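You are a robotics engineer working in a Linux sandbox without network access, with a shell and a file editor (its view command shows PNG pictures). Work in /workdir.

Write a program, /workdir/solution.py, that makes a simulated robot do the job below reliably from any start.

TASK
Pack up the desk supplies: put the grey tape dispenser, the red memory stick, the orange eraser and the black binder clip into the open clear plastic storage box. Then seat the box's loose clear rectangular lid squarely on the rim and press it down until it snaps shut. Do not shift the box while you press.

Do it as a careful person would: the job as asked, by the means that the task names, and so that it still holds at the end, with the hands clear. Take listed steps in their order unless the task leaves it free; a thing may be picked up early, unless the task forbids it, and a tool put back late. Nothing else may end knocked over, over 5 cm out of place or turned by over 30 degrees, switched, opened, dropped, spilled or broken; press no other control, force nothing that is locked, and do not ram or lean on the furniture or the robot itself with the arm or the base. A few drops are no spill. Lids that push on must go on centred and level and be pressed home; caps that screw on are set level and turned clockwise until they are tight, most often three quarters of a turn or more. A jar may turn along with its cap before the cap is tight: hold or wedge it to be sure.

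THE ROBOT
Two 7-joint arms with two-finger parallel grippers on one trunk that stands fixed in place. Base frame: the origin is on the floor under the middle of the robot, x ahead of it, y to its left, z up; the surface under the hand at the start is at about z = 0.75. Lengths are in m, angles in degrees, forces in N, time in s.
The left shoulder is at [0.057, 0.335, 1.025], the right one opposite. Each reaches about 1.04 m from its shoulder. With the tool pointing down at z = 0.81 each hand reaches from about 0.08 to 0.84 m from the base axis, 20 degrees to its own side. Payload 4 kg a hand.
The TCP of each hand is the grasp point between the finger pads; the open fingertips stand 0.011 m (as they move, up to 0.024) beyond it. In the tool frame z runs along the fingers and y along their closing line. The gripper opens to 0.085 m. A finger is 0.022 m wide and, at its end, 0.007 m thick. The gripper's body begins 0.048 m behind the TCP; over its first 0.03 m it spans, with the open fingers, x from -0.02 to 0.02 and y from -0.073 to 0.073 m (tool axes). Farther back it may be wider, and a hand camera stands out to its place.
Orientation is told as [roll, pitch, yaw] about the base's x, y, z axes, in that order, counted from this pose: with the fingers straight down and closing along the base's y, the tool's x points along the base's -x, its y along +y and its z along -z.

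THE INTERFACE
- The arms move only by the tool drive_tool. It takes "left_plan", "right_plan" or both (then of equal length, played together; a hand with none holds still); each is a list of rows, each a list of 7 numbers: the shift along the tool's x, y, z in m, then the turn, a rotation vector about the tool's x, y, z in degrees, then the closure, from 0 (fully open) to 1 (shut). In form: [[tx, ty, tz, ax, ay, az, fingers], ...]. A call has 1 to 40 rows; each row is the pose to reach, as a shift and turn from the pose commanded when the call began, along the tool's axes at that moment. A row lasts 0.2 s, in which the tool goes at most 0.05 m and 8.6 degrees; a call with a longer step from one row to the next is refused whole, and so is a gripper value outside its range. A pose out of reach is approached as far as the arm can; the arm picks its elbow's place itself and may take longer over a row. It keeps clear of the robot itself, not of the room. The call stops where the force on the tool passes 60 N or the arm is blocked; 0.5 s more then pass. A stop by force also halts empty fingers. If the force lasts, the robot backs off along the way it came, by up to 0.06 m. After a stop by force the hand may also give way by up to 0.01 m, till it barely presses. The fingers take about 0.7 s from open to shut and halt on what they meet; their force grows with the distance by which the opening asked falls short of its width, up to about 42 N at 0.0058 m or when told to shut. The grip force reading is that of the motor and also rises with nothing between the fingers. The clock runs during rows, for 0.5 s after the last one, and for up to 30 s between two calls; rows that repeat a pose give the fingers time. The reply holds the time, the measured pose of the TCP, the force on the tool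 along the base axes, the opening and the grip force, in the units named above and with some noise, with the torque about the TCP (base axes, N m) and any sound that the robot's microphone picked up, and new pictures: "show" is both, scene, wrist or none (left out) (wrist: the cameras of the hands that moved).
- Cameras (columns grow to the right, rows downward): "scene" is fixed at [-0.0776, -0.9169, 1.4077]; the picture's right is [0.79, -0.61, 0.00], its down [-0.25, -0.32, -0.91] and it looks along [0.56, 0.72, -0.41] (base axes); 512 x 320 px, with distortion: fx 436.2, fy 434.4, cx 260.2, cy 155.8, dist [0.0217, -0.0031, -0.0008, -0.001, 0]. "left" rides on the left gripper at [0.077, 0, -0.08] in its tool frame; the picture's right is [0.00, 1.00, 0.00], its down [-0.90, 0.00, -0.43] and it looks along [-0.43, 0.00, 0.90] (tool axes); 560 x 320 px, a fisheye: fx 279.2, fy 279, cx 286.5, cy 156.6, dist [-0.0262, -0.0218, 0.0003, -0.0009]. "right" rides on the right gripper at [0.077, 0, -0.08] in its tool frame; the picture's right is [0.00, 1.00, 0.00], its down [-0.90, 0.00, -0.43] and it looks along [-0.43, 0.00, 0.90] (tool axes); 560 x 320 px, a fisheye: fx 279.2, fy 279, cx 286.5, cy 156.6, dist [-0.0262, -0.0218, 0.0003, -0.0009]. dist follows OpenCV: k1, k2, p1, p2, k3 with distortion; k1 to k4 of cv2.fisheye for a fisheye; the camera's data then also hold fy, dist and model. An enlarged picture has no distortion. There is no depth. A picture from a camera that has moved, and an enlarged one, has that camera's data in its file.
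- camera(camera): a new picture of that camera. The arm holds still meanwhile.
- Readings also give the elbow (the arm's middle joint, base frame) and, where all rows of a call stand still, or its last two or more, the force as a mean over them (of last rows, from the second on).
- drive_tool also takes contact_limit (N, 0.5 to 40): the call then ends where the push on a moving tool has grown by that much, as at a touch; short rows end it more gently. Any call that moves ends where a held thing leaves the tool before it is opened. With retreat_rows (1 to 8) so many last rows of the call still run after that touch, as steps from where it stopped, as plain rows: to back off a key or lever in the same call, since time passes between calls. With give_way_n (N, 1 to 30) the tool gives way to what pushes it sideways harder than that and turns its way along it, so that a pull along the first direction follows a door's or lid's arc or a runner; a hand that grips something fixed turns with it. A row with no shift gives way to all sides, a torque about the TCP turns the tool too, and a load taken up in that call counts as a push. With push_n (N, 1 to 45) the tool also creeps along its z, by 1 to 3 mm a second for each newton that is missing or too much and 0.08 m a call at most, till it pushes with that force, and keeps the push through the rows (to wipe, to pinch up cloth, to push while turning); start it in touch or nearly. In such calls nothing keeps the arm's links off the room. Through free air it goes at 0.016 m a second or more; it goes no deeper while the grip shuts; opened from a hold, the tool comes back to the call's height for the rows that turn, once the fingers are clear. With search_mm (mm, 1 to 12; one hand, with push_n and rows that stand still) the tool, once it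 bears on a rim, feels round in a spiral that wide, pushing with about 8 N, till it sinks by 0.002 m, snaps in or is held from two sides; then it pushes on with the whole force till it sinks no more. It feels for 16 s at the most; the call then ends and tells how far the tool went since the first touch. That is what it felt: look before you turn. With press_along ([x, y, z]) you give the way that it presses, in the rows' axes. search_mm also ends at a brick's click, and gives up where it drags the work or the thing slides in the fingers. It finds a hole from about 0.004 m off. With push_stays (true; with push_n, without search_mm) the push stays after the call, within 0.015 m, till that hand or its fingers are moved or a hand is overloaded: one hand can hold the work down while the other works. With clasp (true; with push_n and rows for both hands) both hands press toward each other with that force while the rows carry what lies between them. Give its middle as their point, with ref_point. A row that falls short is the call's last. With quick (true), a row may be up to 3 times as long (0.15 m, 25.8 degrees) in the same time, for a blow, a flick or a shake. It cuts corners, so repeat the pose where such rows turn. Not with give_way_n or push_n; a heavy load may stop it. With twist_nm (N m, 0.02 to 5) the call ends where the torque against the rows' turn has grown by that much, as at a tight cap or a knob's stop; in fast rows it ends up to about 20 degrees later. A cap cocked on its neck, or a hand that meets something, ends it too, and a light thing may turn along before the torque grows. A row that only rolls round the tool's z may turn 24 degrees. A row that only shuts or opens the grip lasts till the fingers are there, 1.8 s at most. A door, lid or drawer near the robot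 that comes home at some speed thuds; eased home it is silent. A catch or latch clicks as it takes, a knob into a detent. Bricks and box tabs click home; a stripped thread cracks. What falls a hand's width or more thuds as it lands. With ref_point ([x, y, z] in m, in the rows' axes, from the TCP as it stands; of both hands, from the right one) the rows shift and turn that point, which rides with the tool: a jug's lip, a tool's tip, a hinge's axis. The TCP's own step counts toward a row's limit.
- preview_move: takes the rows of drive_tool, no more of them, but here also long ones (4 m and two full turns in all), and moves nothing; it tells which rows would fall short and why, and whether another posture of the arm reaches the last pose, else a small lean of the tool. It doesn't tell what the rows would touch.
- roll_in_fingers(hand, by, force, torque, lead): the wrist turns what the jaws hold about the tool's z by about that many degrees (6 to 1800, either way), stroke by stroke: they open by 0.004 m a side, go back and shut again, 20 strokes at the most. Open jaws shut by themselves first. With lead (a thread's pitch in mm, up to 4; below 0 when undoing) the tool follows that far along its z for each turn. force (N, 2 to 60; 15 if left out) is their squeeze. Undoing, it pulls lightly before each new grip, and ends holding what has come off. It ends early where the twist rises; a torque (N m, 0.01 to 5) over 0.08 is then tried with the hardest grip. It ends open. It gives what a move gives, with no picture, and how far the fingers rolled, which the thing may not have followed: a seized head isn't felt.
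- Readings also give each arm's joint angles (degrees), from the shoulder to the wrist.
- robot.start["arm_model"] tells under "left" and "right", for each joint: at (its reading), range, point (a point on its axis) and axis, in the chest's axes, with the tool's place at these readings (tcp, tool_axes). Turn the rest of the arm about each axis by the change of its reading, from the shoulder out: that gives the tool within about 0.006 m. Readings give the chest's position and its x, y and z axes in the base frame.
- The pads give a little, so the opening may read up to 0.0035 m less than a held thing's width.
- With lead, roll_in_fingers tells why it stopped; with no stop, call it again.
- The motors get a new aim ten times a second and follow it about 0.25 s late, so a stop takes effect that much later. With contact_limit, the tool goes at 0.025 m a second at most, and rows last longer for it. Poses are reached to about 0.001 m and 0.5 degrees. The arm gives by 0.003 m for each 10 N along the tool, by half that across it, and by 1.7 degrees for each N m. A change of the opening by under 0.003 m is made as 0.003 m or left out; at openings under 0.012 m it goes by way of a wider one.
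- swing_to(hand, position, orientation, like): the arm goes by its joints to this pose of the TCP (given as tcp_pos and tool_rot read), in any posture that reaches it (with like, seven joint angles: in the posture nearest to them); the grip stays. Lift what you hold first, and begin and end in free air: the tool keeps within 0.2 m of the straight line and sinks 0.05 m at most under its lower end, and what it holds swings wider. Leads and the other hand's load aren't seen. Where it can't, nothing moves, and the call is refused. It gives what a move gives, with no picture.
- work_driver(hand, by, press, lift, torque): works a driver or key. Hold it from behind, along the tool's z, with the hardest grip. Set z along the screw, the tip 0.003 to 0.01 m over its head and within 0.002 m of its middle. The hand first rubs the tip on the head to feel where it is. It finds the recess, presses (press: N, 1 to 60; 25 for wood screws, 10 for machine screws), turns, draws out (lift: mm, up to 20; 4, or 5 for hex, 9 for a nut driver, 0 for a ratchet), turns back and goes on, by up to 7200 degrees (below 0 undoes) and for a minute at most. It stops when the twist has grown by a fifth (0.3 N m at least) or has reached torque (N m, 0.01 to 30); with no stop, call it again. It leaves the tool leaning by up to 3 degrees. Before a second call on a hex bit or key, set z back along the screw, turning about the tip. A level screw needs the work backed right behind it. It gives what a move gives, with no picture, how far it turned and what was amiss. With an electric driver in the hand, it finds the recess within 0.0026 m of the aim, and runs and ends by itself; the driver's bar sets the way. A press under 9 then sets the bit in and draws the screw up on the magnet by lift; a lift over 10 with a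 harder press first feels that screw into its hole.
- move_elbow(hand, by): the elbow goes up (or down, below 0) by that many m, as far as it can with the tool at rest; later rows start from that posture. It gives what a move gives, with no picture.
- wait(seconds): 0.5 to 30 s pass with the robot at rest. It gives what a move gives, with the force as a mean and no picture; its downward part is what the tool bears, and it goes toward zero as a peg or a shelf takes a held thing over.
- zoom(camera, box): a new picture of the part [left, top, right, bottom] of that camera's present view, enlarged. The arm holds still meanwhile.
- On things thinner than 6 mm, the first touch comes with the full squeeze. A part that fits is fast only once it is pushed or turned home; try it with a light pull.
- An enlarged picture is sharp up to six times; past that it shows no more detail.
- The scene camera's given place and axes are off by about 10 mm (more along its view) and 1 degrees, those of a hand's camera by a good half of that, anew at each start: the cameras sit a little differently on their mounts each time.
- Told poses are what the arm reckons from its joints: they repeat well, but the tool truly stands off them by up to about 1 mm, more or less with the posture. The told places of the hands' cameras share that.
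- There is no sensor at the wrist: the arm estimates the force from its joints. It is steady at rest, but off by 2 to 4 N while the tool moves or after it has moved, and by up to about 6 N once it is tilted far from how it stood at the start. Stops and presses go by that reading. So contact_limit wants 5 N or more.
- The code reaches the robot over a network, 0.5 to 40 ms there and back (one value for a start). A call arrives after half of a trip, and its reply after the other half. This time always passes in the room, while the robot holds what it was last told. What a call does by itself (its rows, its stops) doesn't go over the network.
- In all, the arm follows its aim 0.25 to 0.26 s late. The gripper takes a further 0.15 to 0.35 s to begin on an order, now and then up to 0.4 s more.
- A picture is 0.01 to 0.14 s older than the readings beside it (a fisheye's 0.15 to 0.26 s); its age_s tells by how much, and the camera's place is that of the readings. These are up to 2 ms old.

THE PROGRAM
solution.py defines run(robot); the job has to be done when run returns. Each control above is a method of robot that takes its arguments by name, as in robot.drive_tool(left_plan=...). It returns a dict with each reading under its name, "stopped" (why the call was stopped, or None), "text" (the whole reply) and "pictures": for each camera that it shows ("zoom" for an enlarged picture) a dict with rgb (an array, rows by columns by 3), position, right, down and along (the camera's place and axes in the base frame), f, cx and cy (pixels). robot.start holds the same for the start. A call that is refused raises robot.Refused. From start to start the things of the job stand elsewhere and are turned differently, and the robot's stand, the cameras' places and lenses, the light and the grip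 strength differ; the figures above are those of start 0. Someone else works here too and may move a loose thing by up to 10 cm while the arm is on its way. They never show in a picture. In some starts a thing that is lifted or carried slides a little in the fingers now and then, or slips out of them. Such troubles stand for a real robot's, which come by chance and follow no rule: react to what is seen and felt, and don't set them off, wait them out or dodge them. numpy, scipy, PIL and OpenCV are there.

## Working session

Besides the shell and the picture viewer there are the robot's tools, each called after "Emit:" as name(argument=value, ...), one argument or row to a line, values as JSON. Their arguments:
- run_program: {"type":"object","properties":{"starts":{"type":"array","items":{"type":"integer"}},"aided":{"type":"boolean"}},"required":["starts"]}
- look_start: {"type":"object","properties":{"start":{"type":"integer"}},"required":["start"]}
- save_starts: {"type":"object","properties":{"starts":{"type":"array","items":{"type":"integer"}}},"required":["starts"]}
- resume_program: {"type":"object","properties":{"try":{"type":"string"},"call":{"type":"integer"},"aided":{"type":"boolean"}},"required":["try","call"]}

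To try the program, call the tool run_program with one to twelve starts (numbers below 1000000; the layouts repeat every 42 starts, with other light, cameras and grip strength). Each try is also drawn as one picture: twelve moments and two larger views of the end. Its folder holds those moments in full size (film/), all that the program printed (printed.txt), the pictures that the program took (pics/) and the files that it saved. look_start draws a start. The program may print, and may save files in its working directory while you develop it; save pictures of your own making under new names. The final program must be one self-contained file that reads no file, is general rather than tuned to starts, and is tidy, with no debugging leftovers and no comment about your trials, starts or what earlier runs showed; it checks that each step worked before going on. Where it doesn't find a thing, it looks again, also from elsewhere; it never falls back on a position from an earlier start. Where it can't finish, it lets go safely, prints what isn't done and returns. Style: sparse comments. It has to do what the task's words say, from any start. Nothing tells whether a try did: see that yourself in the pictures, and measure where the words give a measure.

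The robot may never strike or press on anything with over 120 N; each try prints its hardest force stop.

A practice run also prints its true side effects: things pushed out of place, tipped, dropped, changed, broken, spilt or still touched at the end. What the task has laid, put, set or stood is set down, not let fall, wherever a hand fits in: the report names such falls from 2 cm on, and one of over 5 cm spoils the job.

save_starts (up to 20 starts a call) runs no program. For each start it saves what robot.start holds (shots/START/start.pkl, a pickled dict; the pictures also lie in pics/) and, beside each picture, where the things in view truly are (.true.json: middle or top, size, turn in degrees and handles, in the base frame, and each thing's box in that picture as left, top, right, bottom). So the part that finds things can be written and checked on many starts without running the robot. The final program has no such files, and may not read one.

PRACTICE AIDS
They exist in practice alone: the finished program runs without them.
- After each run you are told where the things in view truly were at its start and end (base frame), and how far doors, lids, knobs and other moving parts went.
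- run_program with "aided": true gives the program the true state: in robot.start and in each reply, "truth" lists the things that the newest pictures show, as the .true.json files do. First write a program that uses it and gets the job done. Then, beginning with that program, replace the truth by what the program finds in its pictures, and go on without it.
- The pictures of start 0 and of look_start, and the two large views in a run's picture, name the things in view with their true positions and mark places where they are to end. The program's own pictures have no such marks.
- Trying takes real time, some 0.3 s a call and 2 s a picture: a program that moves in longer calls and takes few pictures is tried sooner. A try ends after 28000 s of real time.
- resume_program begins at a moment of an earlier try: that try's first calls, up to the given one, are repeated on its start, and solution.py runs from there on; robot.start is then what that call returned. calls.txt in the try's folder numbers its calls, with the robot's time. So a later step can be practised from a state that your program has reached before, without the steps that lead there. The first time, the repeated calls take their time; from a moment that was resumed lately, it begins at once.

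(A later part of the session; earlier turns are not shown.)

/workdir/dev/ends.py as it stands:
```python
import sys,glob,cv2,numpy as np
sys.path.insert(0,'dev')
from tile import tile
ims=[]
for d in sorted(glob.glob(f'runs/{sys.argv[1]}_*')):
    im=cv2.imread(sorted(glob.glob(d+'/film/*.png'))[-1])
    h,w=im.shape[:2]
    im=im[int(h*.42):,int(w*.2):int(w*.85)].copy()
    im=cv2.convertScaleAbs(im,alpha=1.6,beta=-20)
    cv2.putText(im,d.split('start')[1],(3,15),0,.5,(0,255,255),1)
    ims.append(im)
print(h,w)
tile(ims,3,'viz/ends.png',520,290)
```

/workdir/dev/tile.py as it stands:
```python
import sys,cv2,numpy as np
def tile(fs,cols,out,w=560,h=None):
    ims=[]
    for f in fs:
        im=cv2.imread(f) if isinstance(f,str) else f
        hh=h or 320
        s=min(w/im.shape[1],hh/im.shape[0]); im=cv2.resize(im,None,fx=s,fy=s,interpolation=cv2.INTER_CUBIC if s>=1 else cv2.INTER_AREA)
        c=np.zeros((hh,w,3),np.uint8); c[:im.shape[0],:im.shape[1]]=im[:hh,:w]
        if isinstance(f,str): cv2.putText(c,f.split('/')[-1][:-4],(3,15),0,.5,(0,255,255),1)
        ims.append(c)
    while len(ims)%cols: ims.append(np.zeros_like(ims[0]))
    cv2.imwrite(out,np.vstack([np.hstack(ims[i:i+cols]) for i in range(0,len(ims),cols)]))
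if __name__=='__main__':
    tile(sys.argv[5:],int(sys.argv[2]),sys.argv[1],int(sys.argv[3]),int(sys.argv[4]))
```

Emit:
run_program(
  starts=[456811,124967,134852,798154,638970,113379,744580,150774,378443,616288,867185,763939],
)

```text
start 456811: the program ran to its end; ended at 482 s after 200 calls; force stops 0; side effects: none; picture: runs/067_start456811/film.png
truly, at the start (base frame, m): tape dispenser middle [0.701, -0.395, 0.786], turned 19.0 degrees; storage box middle [0.801, -0.068, 0.801], turned 130.0 degrees; memory stick middle [0.559, 0.313, 0.755], turned -133.0 degrees; eraser middle [0.505, -0.062, 0.756], turned 41.0 degrees; binder clip middle [0.559, 0.436, 0.758], turned -44.0 degrees
truly, at the end (base frame, m): tape dispenser middle [0.753, -0.083, 0.79], turned -52.0 degrees; storage box middle [0.794, -0.072, 0.801], turned 129.0 degrees; memory stick middle [0.813, -0.05, 0.759], turned 41.0 degrees; eraser middle [0.863, -0.108, 0.76], turned -7.0 degrees; binder clip middle [0.847, -0.091, 0.771], turned 124.0 degrees; clear report folder cover flap middle [0.643, -0.676, 0.754], turned to -0.0 degrees (shut 0.0, open 180.0); report folder middle [0.643, -0.677, 0.753], turned 90.0 degrees; display headset middle [0.795, 0.584, 0.792], turned -60.0 degrees; display book cover flap middle [0.666, -0.813, 0.768], turned to -0.0 degrees (shut 0.0, open 180.0); display book middle [0.668, -0.812, 0.764], turned -162.0 degrees
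truly, parts that move: clear report folder cover flap turns from 0 (shut) to 180 (open) degrees: -0 at the start, -0 to -0 on the way, -0 at the end; display book cover flap turns from 0 (shut) to 180 (open) degrees: -0 at the start, -0 to -0 on the way, -0 at the end; stapler arm turns from -22 (shut) to 0 (open) degrees: -22 at the start, -22 to -22 on the way, -22 at the end; clip box lid turns from 0 (shut) to 150 (open) degrees: -0 at the start, -0 to -0 on the way, -0 at the end
The box is packed and shut.

start 124967: the program ran to its end; ended at 428 s after 173 calls; force stops 0; side effects: none; picture: runs/067_start124967/film.png
truly, at the start (base frame, m): tape dispenser middle [0.498, -0.324, 0.786], turned -38.0 degrees; storage box middle [0.573, 0.017, 0.801], turned -9.0 degrees; memory stick middle [0.607, 0.205, 0.755], turned 14.0 degrees; eraser middle [0.571, -0.185, 0.756], turned -148.0 degrees; binder clip middle [0.634, 0.378, 0.758], turned 15.0 degrees
truly, at the end (base frame, m): tape dispenser middle [0.546, -0.017, 0.79], turned -10.0 degrees; storage box middle [0.573, 0.015, 0.801], turned -10.0 degrees; memory stick middle [0.651, 0.023, 0.759], turned -80.0 degrees; eraser middle [0.597, 0.04, 0.76], turned 80.0 degrees; binder clip middle [0.546, 0.056, 0.762], turned 171.0 degrees; clear report folder cover flap middle [0.643, -0.626, 0.754], turned to -0.0 degrees (shut 0.0, open 180.0); report folder middle [0.643, -0.627, 0.753], turned 90.0 degrees; display book cover flap middle [0.666, -0.763, 0.768], turned to -0.0 degrees (shut 0.0, open 180.0); display headset middle [0.795, 0.634, 0.792], turned -60.0 degrees; display book middle [0.668, -0.762, 0.764], turned -162.0 degrees
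truly, parts that move: clear report folder cover flap turns from 0 (shut) to 180 (open) degrees: -0 at the start, -0 to -0 on the way, -0 at the end; display book cover flap turns from 0 (shut) to 180 (open) degrees: -0 at the start, -0 to -0 on the way, -0 at the end; stapler arm turns from -22 (shut) to 0 (open) degrees: -22 at the start, -22 to -22 on the way, -22 at the end; clip box lid turns from 0 (shut) to 150 (open) degrees: -0 at the start, -0 to -0 on the way, -0 at the end
The box is packed and shut.

start 134852: the program ran to its end; ended at 480 s after 209 calls; force stops 0; side effects: none; picture: runs/067_start134852/film.png
truly, at the start (base frame, m): tape dispenser middle [0.729, -0.435, 0.786], turned 35.0 degrees; storage box middle [0.676, -0.025, 0.801], turned 81.0 degrees; memory stick middle [0.579, 0.19, 0.755], turned -171.0 degrees; eraser middle [0.591, -0.219, 0.756], turned -27.0 degrees; binder clip middle [0.584, 0.27, 0.758], turned 114.0 degrees
truly, at the end (base frame, m): tape dispenser middle [0.637, -0.042, 0.79], turned 82.0 degrees; storage box middle [0.675, -0.024, 0.801], turned 82.0 degrees; memory stick middle [0.713, 0.055, 0.759], turned 171.0 degrees; eraser middle [0.71, -0.057, 0.76], turned 84.0 degrees; binder clip middle [0.703, 0.036, 0.769], turned 173.0 degrees; clear report folder cover flap middle [0.693, -0.676, 0.754], turned to -0.0 degrees (shut 0.0, open 180.0); report folder middle [0.693, -0.677, 0.753], turned 90.0 degrees; display headset middle [0.845, 0.584, 0.792], turned -60.0 degrees
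truly, parts that move: clear report folder cover flap turns from 0 (shut) to 180 (open) degrees: -0 at the start, -0 to -0 on the way, -0 at the end; stapler arm turns from -22 (shut) to 0 (open) degrees: -22 at the start, -22 to -22 on the way, -22 at the end; clip box lid turns from 0 (shut) to 150 (open) degrees: -0 at the start, -0 to -0 on the way, -0 at the end
The box is packed and shut.

start 798154: the program ran to its end; ended at 470 s after 200 calls; force stops 0; side effects: none; picture: runs/067_start798154/film.png
truly, at the start (base frame, m): tape dispenser middle [0.547, -0.467, 0.786], turned 127.0 degrees; storage box middle [0.711, -0.122, 0.801], turned -158.0 degrees; memory stick middle [0.623, 0.105, 0.755], turned -71.0 degrees; eraser middle [0.559, -0.344, 0.756], turned -102.0 degrees; binder clip middle [0.547, 0.126, 0.758], turned -50.0 degrees
truly, at the end (base frame, m): tape dispenser middle [0.686, -0.092, 0.79], turned 23.0 degrees; storage box middle [0.715, -0.122, 0.801], turned -158.0 degrees; memory stick middle [0.798, -0.115, 0.759], turned 117.0 degrees; eraser middle [0.756, -0.136, 0.76], turned -68.0 degrees; binder clip middle [0.688, -0.161, 0.762], turned -157.0 degrees; clear report folder cover flap middle [0.643, -0.726, 0.754], turned to -0.0 degrees (shut 0.0, open 180.0); display headset middle [0.795, 0.534, 0.792], turned -60.0 degrees; report folder middle [0.643, -0.727, 0.753], turned 90.0 degrees
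truly, parts that move: clear report folder cover flap turns from 0 (shut) to 180 (open) degrees: -0 at the start, -0 to -0 on the way, -0 at the end; stapler arm turns from -22 (shut) to 0 (open) degrees: -22 at the start, -22 to -22 on the way, -22 at the end; clip box lid turns from 0 (shut) to 150 (open) degrees: -0 at the start, -0 to -0 on the way, -0 at the end; display book cover flap turns from 0 (shut) to 180 (open) degrees: -0 at the start, -0 to -0 on the way, -0 at the end; left cable flap turns from 0 (shut) to 100 (open) degrees: -0 at the start, -0 to -0 on the way, -0 at the end
The box is packed and shut.

start 638970: the program ran to its end; ended at 436 s after 187 calls; force stops 0; side effects: none; picture: runs/067_start638970/film.png
truly, at the start (base frame, m): tape dispenser middle [0.657, -0.293, 0.786], turned -168.0 degrees; storage box middle [0.775, -0.09, 0.801], turned 172.0 degrees; memory stick middle [0.696, 0.226, 0.755], turned 77.0 degrees; eraser middle [0.538, -0.018, 0.756], turned 88.0 degrees; binder clip middle [0.554, 0.419, 0.758], turned 15.0 degrees
truly, at the end (base frame, m): tape dispenser middle [0.746, -0.123, 0.79], turned 173.0 degrees; storage box middle [0.775, -0.091, 0.801], turned 172.0 degrees; memory stick middle [0.829, -0.065, 0.759], turned 64.0 degrees; eraser middle [0.755, -0.04, 0.76], turned -9.0 degrees; binder clip middle [0.8, -0.06, 0.767], turned -6.0 degrees; clear report folder cover flap middle [0.643, -0.676, 0.754], turned to -0.0 degrees (shut 0.0, open 180.0); report folder middle [0.643, -0.677, 0.753], turned 90.0 degrees; display headset middle [0.795, 0.584, 0.792], turned -60.0 degrees; display book cover flap middle [0.667, -0.813, 0.768], turned to -0.0 degrees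 (shut 0.0, open 180.0); display book middle [0.668, -0.812, 0.764], turned -162.0 degrees
truly, parts that move: clear report folder cover flap turns from 0 (shut) to 180 (open) degrees: -0 at the start, -0 to -0 on the way, -0 at the end; display book cover flap turns from 0 (shut) to 180 (open) degrees: -0 at the start, -0 to -0 on the way, -0 at the end; stapler arm turns from -22 (shut) to 0 (open) degrees: -22 at the start, -22 to -22 on the way, -22 at the end; clip box lid turns from 0 (shut) to 150 (open) degrees: -0 at the start, -0 to -0 on the way, -0 at the end; left cable flap turns from 0 (shut) to 100 (open) degrees: -0 at the start, -0 to -0 on the way, -0 at the end
The box is packed and shut.

start 113379: the program ran to its end; ended at 407 s after 184 calls; force stops 0; side effects: none; picture: runs/067_start113379/film.png
truly, at the start (base frame, m): tape dispenser middle [0.633, -0.425, 0.786], turned -9.0 degrees; storage box middle [0.588, -0.091, 0.801], turned -3.0 degrees; memory stick middle [0.603, 0.085, 0.755], turned -19.0 degrees; eraser middle [0.558, -0.221, 0.756], turned -102.0 degrees; binder clip middle [0.522, 0.379, 0.758], turned -127.0 degrees
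truly, at the end (base frame, m): tape dispenser middle [0.565, -0.126, 0.79], turned -4.0 degrees; storage box middle [0.588, -0.092, 0.801], turned -3.0 degrees; memory stick middle [0.664, -0.068, 0.759], turned 55.0 degrees; eraser middle [0.596, -0.06, 0.76], turned 87.0 degrees; binder clip middle [0.533, -0.058, 0.762], turned -3.0 degrees; display headset middle [0.795, 0.534, 0.792], turned -60.0 degrees; clear report folder cover flap middle [0.643, -0.726, 0.754], turned to -0.0 degrees (shut 0.0, open 180.0); report folder middle [0.643, -0.727, 0.753], turned 90.0 degrees
truly, parts that move: clear report folder cover flap turns from 0 (shut) to 180 (open) degrees: -0 at the start, -0 to -0 on the way, -0 at the end; stapler arm turns from -22 (shut) to 0 (open) degrees: -22 at the start, -22 to -22 on the way, -22 at the end; clip box lid turns from 0 (shut) to 150 (open) degrees: -0 at the start, -0 to -0 on the way, -0 at the end; display book cover flap turns from 0 (shut) to 180 (open) degrees: -0 at the start, -0 to -0 on the way, -0 at the end; left cable flap turns from 0 (shut) to 100 (open) degrees: -0 at the start, -0 to -0 on the way, -0 at the end
The box is packed and shut.

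start 744580: the program ran to its end; ended at 494 s after 219 calls; force stops 0; side effects: none; picture: runs/067_start744580/film.png
truly, at the start (base frame, m): tape dispenser middle [0.686, -0.383, 0.786], turned -35.0 degrees; storage box middle [0.79, -0.05, 0.801], turned 41.0 degrees; memory stick middle [0.618, 0.122, 0.755], turned 2.0 degrees; eraser middle [0.556, -0.078, 0.756], turned 114.0 degrees; binder clip middle [0.595, 0.231, 0.758], turned 125.0 degrees
truly, at the end (base frame, m): tape dispenser middle [0.752, -0.036, 0.79], turned 43.0 degrees; storage box middle [0.79, -0.052, 0.801], turned 41.0 degrees; memory stick middle [0.862, -0.026, 0.759], turned -25.0 degrees; eraser middle [0.824, -0.065, 0.76], turned -50.0 degrees; binder clip middle [0.788, -0.097, 0.762], turned 38.0 degrees; clear report folder cover flap middle [0.693, -0.676, 0.754], turned to -0.0 degrees (shut 0.0, open 180.0); report folder middle [0.693, -0.677, 0.753], turned 90.0 degrees; display headset middle [0.845, 0.584, 0.792], turned -60.0 degrees
truly, parts that move: clear report folder cover flap turns from 0 (shut) to 180 (open) degrees: -0 at the start, -0 to -0 on the way, -0 at the end; stapler arm turns from -22 (shut) to 0 (open) degrees: -22 at the start, -22 to -22 on the way, -22 at the end; clip box lid turns from 0 (shut) to 150 (open) degrees: -0 at the start, -0 to -0 on the way, -0 at the end; display book cover flap turns from 0 (shut) to 180 (open) degrees: -0 at the start, -0 to -0 on the way, -0 at the end; left cable flap turns from 0 (shut) to 100 (open) degrees: -0 at the start, -0 to -0 on the way, -0 at the end
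The box is packed and shut.

start 150774: the program ran to its end; ended at 339 s after 142 calls; force stops 0; side effects: none; picture: runs/067_start150774/film.png
truly, at the start (base frame, m): tape dispenser middle [0.653, -0.429, 0.786], turned 116.0 degrees; storage box middle [0.585, -0.061, 0.801], turned -118.0 degrees; memory stick middle [0.578, 0.159, 0.755], turned 3.0 degrees; eraser middle [0.5, -0.265, 0.756], turned -148.0 degrees; binder clip middle [0.528, 0.366, 0.758], turned 21.0 degrees
truly, at the end (base frame, m): tape dispenser middle [0.539, -0.065, 0.79], turned -118.0 degrees; storage box middle [0.583, -0.06, 0.801], turned -118.0 degrees; memory stick middle [0.644, -0.006, 0.759], turned 142.0 degrees; eraser middle [0.59, -0.116, 0.76], turned 152.0 degrees; binder clip middle [0.618, -0.063, 0.762], turned 61.0 degrees; clear report folder cover flap middle [0.643, -0.676, 0.754], turned to -0.0 degrees (shut 0.0, open 180.0); report folder middle [0.643, -0.677, 0.753], turned 90.0 degrees; display headset middle [0.795, 0.584, 0.792], turned -60.0 degrees; display book cover flap middle [0.666, -0.813, 0.768], turned to -0.0 degrees (shut 0.0, open 180.0); display book middle [0.668, -0.812, 0.764], turned -162.0 degrees
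truly, parts that move: clear report folder cover flap turns from 0 (shut) to 180 (open) degrees: -0 at the start, -0 to -0 on the way, -0 at the end; display book cover flap turns from 0 (shut) to 180 (open) degrees: -0 at the start, -0 to -0 on the way, -0 at the end; stapler arm turns from -22 (shut) to 0 (open) degrees: -22 at the start, -22 to -22 on the way, -22 at the end; clip box lid turns from 0 (shut) to 150 (open) degrees: -0 at the start, -0 to -0 on the way, -0 at the end; left cable flap turns from 0 (shut) to 100 (open) degrees: -0 at the start, -0 to -0 on the way, -0 at the end
The box is packed and shut.

start 378443: the program ran to its end; ended at 346 s after 153 calls; force stops 0; side effects: none; picture: runs/067_start378443/film.png
truly, at the start (base frame, m): tape dispenser middle [0.664, -0.442, 0.786], turned -179.0 degrees; storage box middle [0.671, -0.053, 0.801], turned 69.0 degrees; memory stick middle [0.554, 0.32, 0.755], turned 101.0 degrees; eraser middle [0.525, -0.244, 0.756], turned -65.0 degrees; binder clip middle [0.618, 0.177, 0.758], turned 125.0 degrees
truly, at the end (base frame, m): tape dispenser middle [0.629, -0.062, 0.79], turned -111.0 degrees; storage box middle [0.67, -0.053, 0.801], turned 69.0 degrees; memory stick middle [0.72, 0.008, 0.759], turned 160.0 degrees; eraser middle [0.699, -0.065, 0.76], turned 159.0 degrees; binder clip middle [0.682, -0.125, 0.762], turned 71.0 degrees; clear report folder cover flap middle [0.643, -0.626, 0.754], turned to -0.0 degrees (shut 0.0, open 180.0); report folder middle [0.643, -0.627, 0.753], turned 90.0 degrees; display headset middle [0.795, 0.634, 0.792], turned -60.0 degrees; display book cover flap middle [0.666, -0.763, 0.768], turned to -0.0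 degrees (shut 0.0, open 180.0); display book middle [0.668, -0.762, 0.764], turned -162.0 degrees
truly, parts that move: clear report folder cover flap turns from 0 (shut) to 180 (open) degrees: -0 at the start, -0 to -0 on the way, -0 at the end; display book cover flap turns from 0 (shut) to 180 (open) degrees: -0 at the start, -0 to -0 on the way, -0 at the end; stapler arm turns from -22 (shut) to 0 (open) degrees: -22 at the start, -22 to -22 on the way, -22 at the end; clip box lid turns from 0 (shut) to 150 (open) degrees: -0 at the start, -0 to -0 on the way, -0 at the end; left cable flap turns from 0 (shut) to 100 (open) degrees: -0 at the start, -0 to -0 on the way, -0 at the end
The box is packed and shut.

start 616288: the program ran to its end; ended at 394 s after 177 calls; force stops 0; side effects: none; picture: runs/067_start616288/film.png
truly, at the start (base frame, m): tape dispenser middle [0.515, -0.36, 0.786], turned 70.0 degrees; storage box middle [0.785, -0.089, 0.801], turned -174.0 degrees; memory stick middle [0.549, 0.062, 0.755], turned 32.0 degrees; eraser middle [0.758, -0.228, 0.756], turned -150.0 degrees; binder clip middle [0.672, 0.202, 0.758], turned -102.0 degrees
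truly, at the end (base frame, m): tape dispenser middle [0.764, -0.129, 0.79], turned -172.0 degrees; storage box middle [0.789, -0.09, 0.801], turned -174.0 degrees; memory stick middle [0.858, -0.056, 0.759], turned 91.0 degrees; binder clip middle [0.791, -0.069, 0.774], turned -172.0 degrees; display headset middle [0.795, 0.534, 0.792], turned -60.0 degrees; clear report folder cover flap middle [0.643, -0.726, 0.754], turned to -0.0 degrees (shut 0.0, open 180.0); report folder middle [0.643, -0.727, 0.753], turned 90.0 degrees
truly, parts that move: clear report folder cover flap turns from 0 (shut) to 180 (open) degrees: -0 at the start, -0 to -0 on the way, -0 at the end; stapler arm turns from -22 (shut) to 0 (open) degrees: -22 at the start, -22 to -22 on the way, -22 at the end; clip box lid turns from 0 (shut) to 150 (open) degrees: -0 at the start, -0 to -0 on the way, -0 at the end; left cable flap turns from 0 (shut) to 100 (open) degrees: -0 at the start, -0 to -0 on the way, -0 at the end
The box is packed and shut.

start 867185: the program ran to its end; ended at 395 s after 172 calls; force stops 0; side effects: none; picture: runs/067_start867185/film.png
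truly, at the start (base frame, m): tape dispenser middle [0.698, -0.345, 0.786], turned 20.0 degrees; storage box middle [0.793, -0.102, 0.801], turned -165.0 degrees; memory stick middle [0.533, 0.178, 0.755], turned -106.0 degrees; eraser middle [0.492, -0.152, 0.756], turned -103.0 degrees; binder clip middle [0.695, 0.333, 0.758], turned -138.0 degrees
truly, at the end (base frame, m): tape dispenser middle [0.785, -0.142, 0.79], turned 14.0 degrees; storage box middle [0.794, -0.102, 0.801], turned -165.0 degrees; memory stick middle [0.821, -0.064, 0.759], turned -77.0 degrees; eraser middle [0.775, -0.076, 0.76], turned -75.0 degrees; binder clip middle [0.863, -0.067, 0.762], turned 115.0 degrees; clear report folder cover flap middle [0.643, -0.676, 0.754], turned to -0.0 degrees (shut 0.0, open 180.0); report folder middle [0.643, -0.677, 0.753], turned 90.0 degrees; display headset middle [0.795, 0.584, 0.792], turned -60.0 degrees; display book cover flap middle [0.667, -0.813, 0.768], turned to -0.0 degrees (shut 0.0, open 180.0); display book middle [0.668, -0.812, 0.764], turned -162.0 degrees
truly, parts that move: clear report folder cover flap turns from 0 (shut) to 180 (open) degrees: -0 at the start, -0 to -0 on the way, -0 at the end; display book cover flap turns from 0 (shut) to 180 (open) degrees: -0 at the start, -0 to -0 on the way, -0 at the end; stapler arm turns from -22 (shut) to 0 (open) degrees: -22 at the start, -22 to -22 on the way, -22 at the end; clip box lid turns from 0 (shut) to 150 (open) degrees: -0 at the start, -0 to -0 on the way, -0 at the end; left cable flap turns from 0 (shut) to 100 (open) degrees: -0 at the start, -0 to -0 on the way, -0 at the end
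The box is packed and shut.

start 763939: the program ran to its end; ended at 417 s after 186 calls; force stops 0; side effects: none; picture: runs/067_start763939/film.png
truly, at the start (base frame, m): tape dispenser middle [0.558, -0.388, 0.786], turned -157.0 degrees; storage box middle [0.756, -0.127, 0.801], turned 5.0 degrees; memory stick middle [0.698, 0.229, 0.755], turned -164.0 degrees; eraser middle [0.727, -0.288, 0.756], turned 173.0 degrees; binder clip middle [0.732, 0.126, 0.758], turned 146.0 degrees
truly, at the end (base frame, m): tape dispenser middle [0.736, -0.166, 0.79], turned -175.0 degrees; storage box middle [0.758, -0.127, 0.801], turned 5.0 degrees; memory stick middle [0.753, -0.093, 0.759], turned -90.0 degrees; eraser middle [0.83, -0.101, 0.76], turned -80.0 degrees; binder clip middle [0.806, -0.086, 0.767], turned -174.0 degrees; clear report folder cover flap middle [0.693, -0.676, 0.754], turned to -0.0 degrees (shut 0.0, open 180.0); report folder middle [0.693, -0.677, 0.753], turned 90.0 degrees; display headset middle [0.845, 0.584, 0.792], turned -60.0 degrees
truly, parts that move: clear report folder cover flap turns from 0 (shut) to 180 (open) degrees: -0 at the start, -0 to -0 on the way, -0 at the end; stapler arm turns from -22 (shut) to 0 (open) degrees: -22 at the start, -22 to -22 on the way, -22 at the end; clip box lid turns from 0 (shut) to 150 (open) degrees: -0 at the start, -0 to -0 on the way, -0 at the end; left cable flap turns from 0 (shut) to 100 (open) degrees: -0 at the start, -0 to -0 on the way, -0 at the end
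The box is packed and shut.
```

```bash
cd /workdir && cmp solution.py final_v4.py && echo same && ls runs | tail -20 && python dev/ends.py 067 && ls runs/067_start616288/pics | tail -60
```

```text
same
064_start218
064_start231
064_start237
064_start240
064_start242
064_start271
065_start798291
066_start798291
067_start113379
067_start124967
067_start134852
067_start150774
067_start378443
067_start456811
067_start616288
067_start638970
067_start744580
067_start763939
067_start798154
067_start867185
400 640
059_right.json
059_right.png
073_right.json
073_right.png
076_right.json
076_right.png
080_left.json
080_left.png
084_right.json
084_right.png
089_right.json
089_right.png
093_right.json
093_right.png
100_right.json
100_right.png
102_right.json
102_right.png
104_right.json
104_right.png
107_right.json
107_right.png
111_right.json
111_right.png
116_right.json
116_right.png
122_right.json
122_right.png
124_right.json
124_right.png
128_left.json
128_left.png
130_left.json
130_left.png
135_left.json
135_left.png
139_left.json
139_left.png
146_right.json
146_right.png
149_right.json
149_right.png
151_right.json
151_right.png
154_left.json
154_left.png
156_left.json
156_left.png
165_right.json
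165_right.png
169_left.json
169_left.png
172_left.json
172_left.png
186_right.json
186_right.png
189_left.json
189_left.png
193_left.json
193_left.png
```

View /workdir/viz/ends.png

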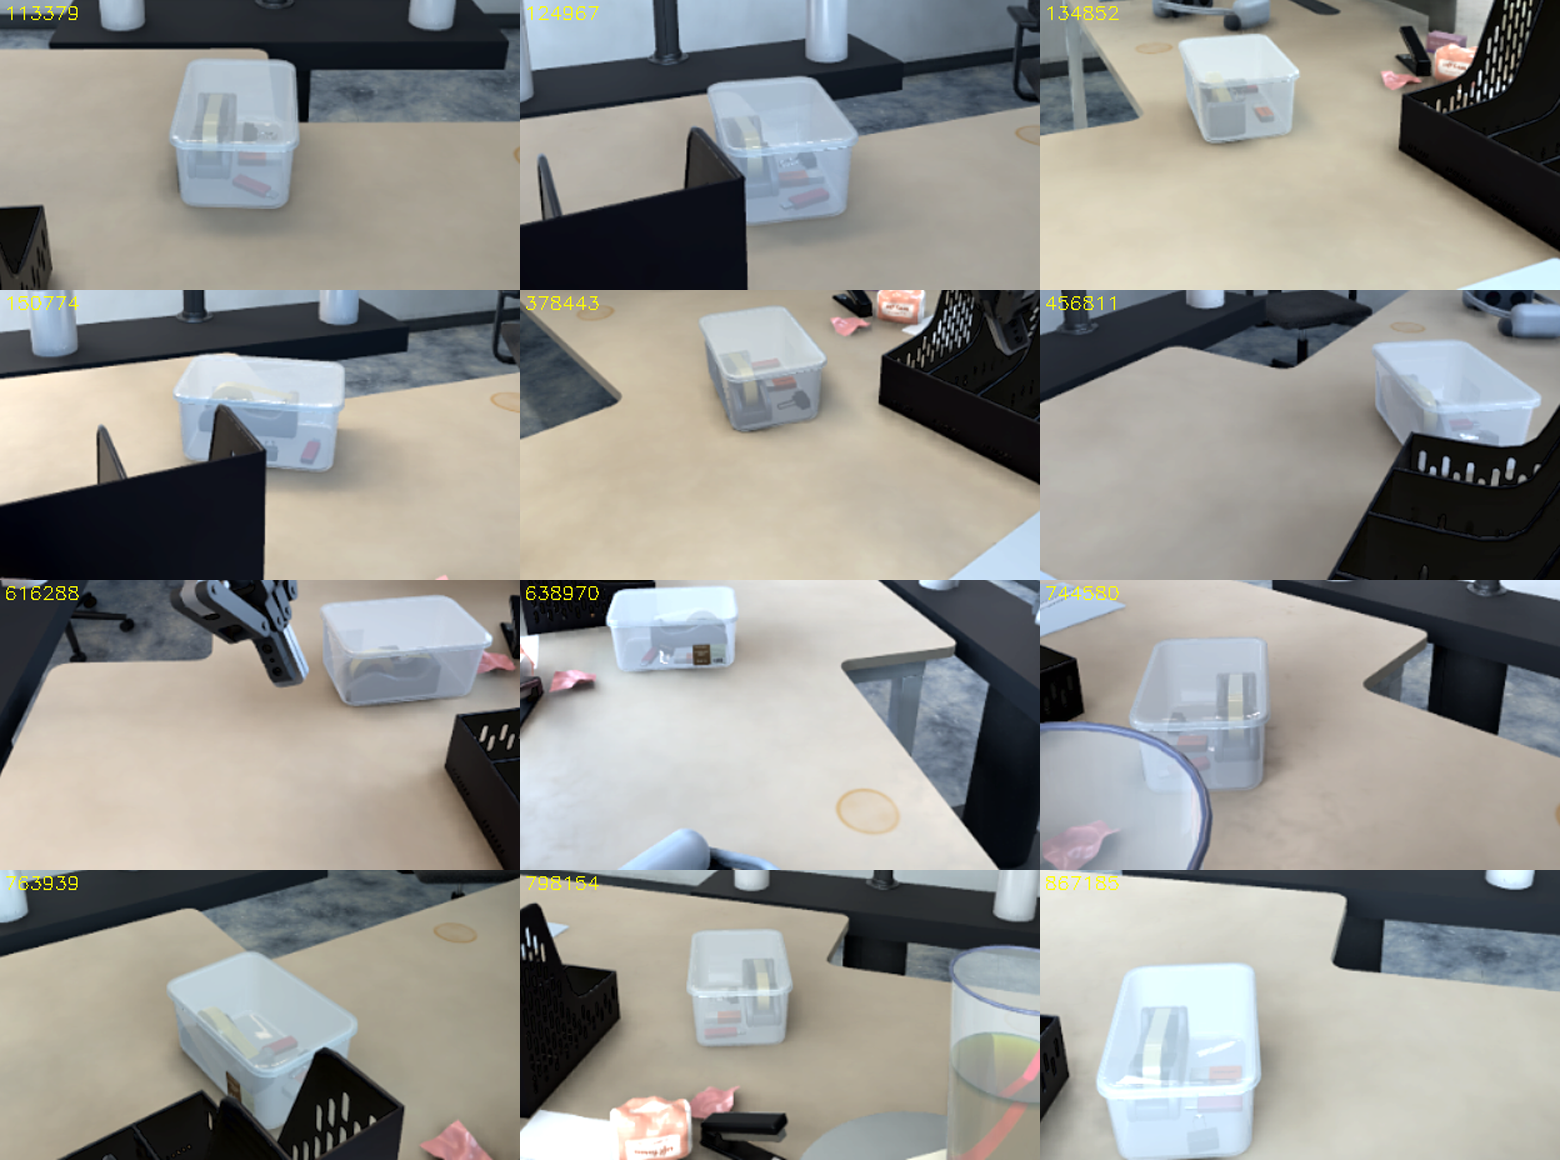

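```bash
cd /workdir && cat dev/ends.py; cat runs/067_start616288/printed.txt; cat runs/067_start616288/calls.txt | cut -c1-110 | sed -n 100,200p
```

```text
import sys,glob,cv2,numpy as np
sys.path.insert(0,'dev')
from tile import tile
ims=[]
for d in sorted(glob.glob(f'runs/{sys.argv[1]}_*')):
    im=cv2.imread(sorted(glob.glob(d+'/film/*.png'))[-1])
    h,w=im.shape[:2]
    im=im[int(h*.42):,int(w*.2):int(w*.85)].copy()
    im=cv2.convertScaleAbs(im,alpha=1.6,beta=-20)
    cv2.putText(im,d.split('start')[1],(3,15),0,.5,(0,255,255),1)
    ims.append(im)
print(h,w)
tile(ims,3,'viz/ends.png',520,290)
The box is packed and shut.
100 216.1 s drive_tool
101 216.1 s camera
102 218.4 s drive_tool
103 218.4 s camera
104 220.1 s drive_tool
105 225.7 s drive_tool
106 227.7 s drive_tool
107 227.7 s camera
108 228.7 s drive_tool
109 230.6 s drive_tool
110 233.5 s drive_tool
111 233.6 s camera
112 239.1 s drive_tool
113 240.8 s drive_tool
114 242.8 s drive_tool
115 246.9 s drive_tool
116 250.8 s drive_tool
117 250.9 s camera
118 252.8 s drive_tool
119 252.8 s camera
120 254.2 s drive_tool
121 254.2 s camera
122 257.6 s drive_tool
123 260.9 s drive_tool
124 261.0 s camera
125 265.2 s drive_tool
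126 265.2 s camera
127 270.0 s drive_tool
128 272.6 s drive_tool
129 273.5 s drive_tool
130 274.8 s drive_tool
131 276.1 s drive_tool
132 279.4 s drive_tool
133 282.8 s drive_tool
134 282.8 s camera
135 286.2 s drive_tool
136 289.1 s drive_tool
137 289.2 s camera
138 295.6 s drive_tool
139 300.1 s drive_tool
140 300.1 s camera
141 306.2 s drive_tool
142 308.1 s drive_tool
143 308.2 s preview_move
144 310.9 s drive_tool
145 314.8 s drive_tool
146 320.6 s drive_tool
147 322.7 s drive_tool
148 324.2 s drive_tool
149 326.3 s drive_tool
150 328.9 s drive_tool
151 331.4 s drive_tool
152 331.4 s camera
153 334.8 s drive_tool
154 337.8 s drive_tool
155 337.8 s camera
156 342.6 s drive_tool
157 347.1 s drive_tool
158 347.2 s camera
159 353.2 s drive_tool
160 355.2 s drive_tool
161 355.2 s preview_move
162 357.9 s drive_tool
163 364.1 s drive_tool
164 365.6 s drive_tool
165 367.8 s drive_tool
166 369.3 s drive_tool
167 370.2 s drive_tool
168 374.4 s drive_tool
169 378.5 s drive_tool
170 379.7 s drive_tool
171 382.6 s drive_tool
172 383.5 s drive_tool
173 384.2 s drive_tool
174 388.4 s drive_tool
175 389.4 s drive_tool
176 390.1 s drive_tool
177 393.9 s drive_tool
```

```bash
cd /workdir && ls runs/067_start616288/pics/*.png | tail -24; python dev/tile.py viz/p.png 3 560 320 $(ls runs/067_start616288/pics/*.png | tail -24 | head -15)
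```

```text
runs/067_start616288/pics/093_right.png
runs/067_start616288/pics/100_right.png
runs/067_start616288/pics/102_right.png
runs/067_start616288/pics/104_right.png
runs/067_start616288/pics/107_right.png
runs/067_start616288/pics/111_right.png
runs/067_start616288/pics/116_right.png
runs/067_start616288/pics/122_right.png
runs/067_start616288/pics/124_right.png
runs/067_start616288/pics/128_left.png
runs/067_start616288/pics/130_left.png
runs/067_start616288/pics/135_left.png
runs/067_start616288/pics/139_left.png
runs/067_start616288/pics/146_right.png
runs/067_start616288/pics/149_right.png
runs/067_start616288/pics/151_right.png
runs/067_start616288/pics/154_left.png
runs/067_start616288/pics/156_left.png
runs/067_start616288/pics/165_right.png
runs/067_start616288/pics/169_left.png
runs/067_start616288/pics/172_left.png
runs/067_start616288/pics/186_right.png
runs/067_start616288/pics/189_left.png
runs/067_start616288/pics/193_left.png
```

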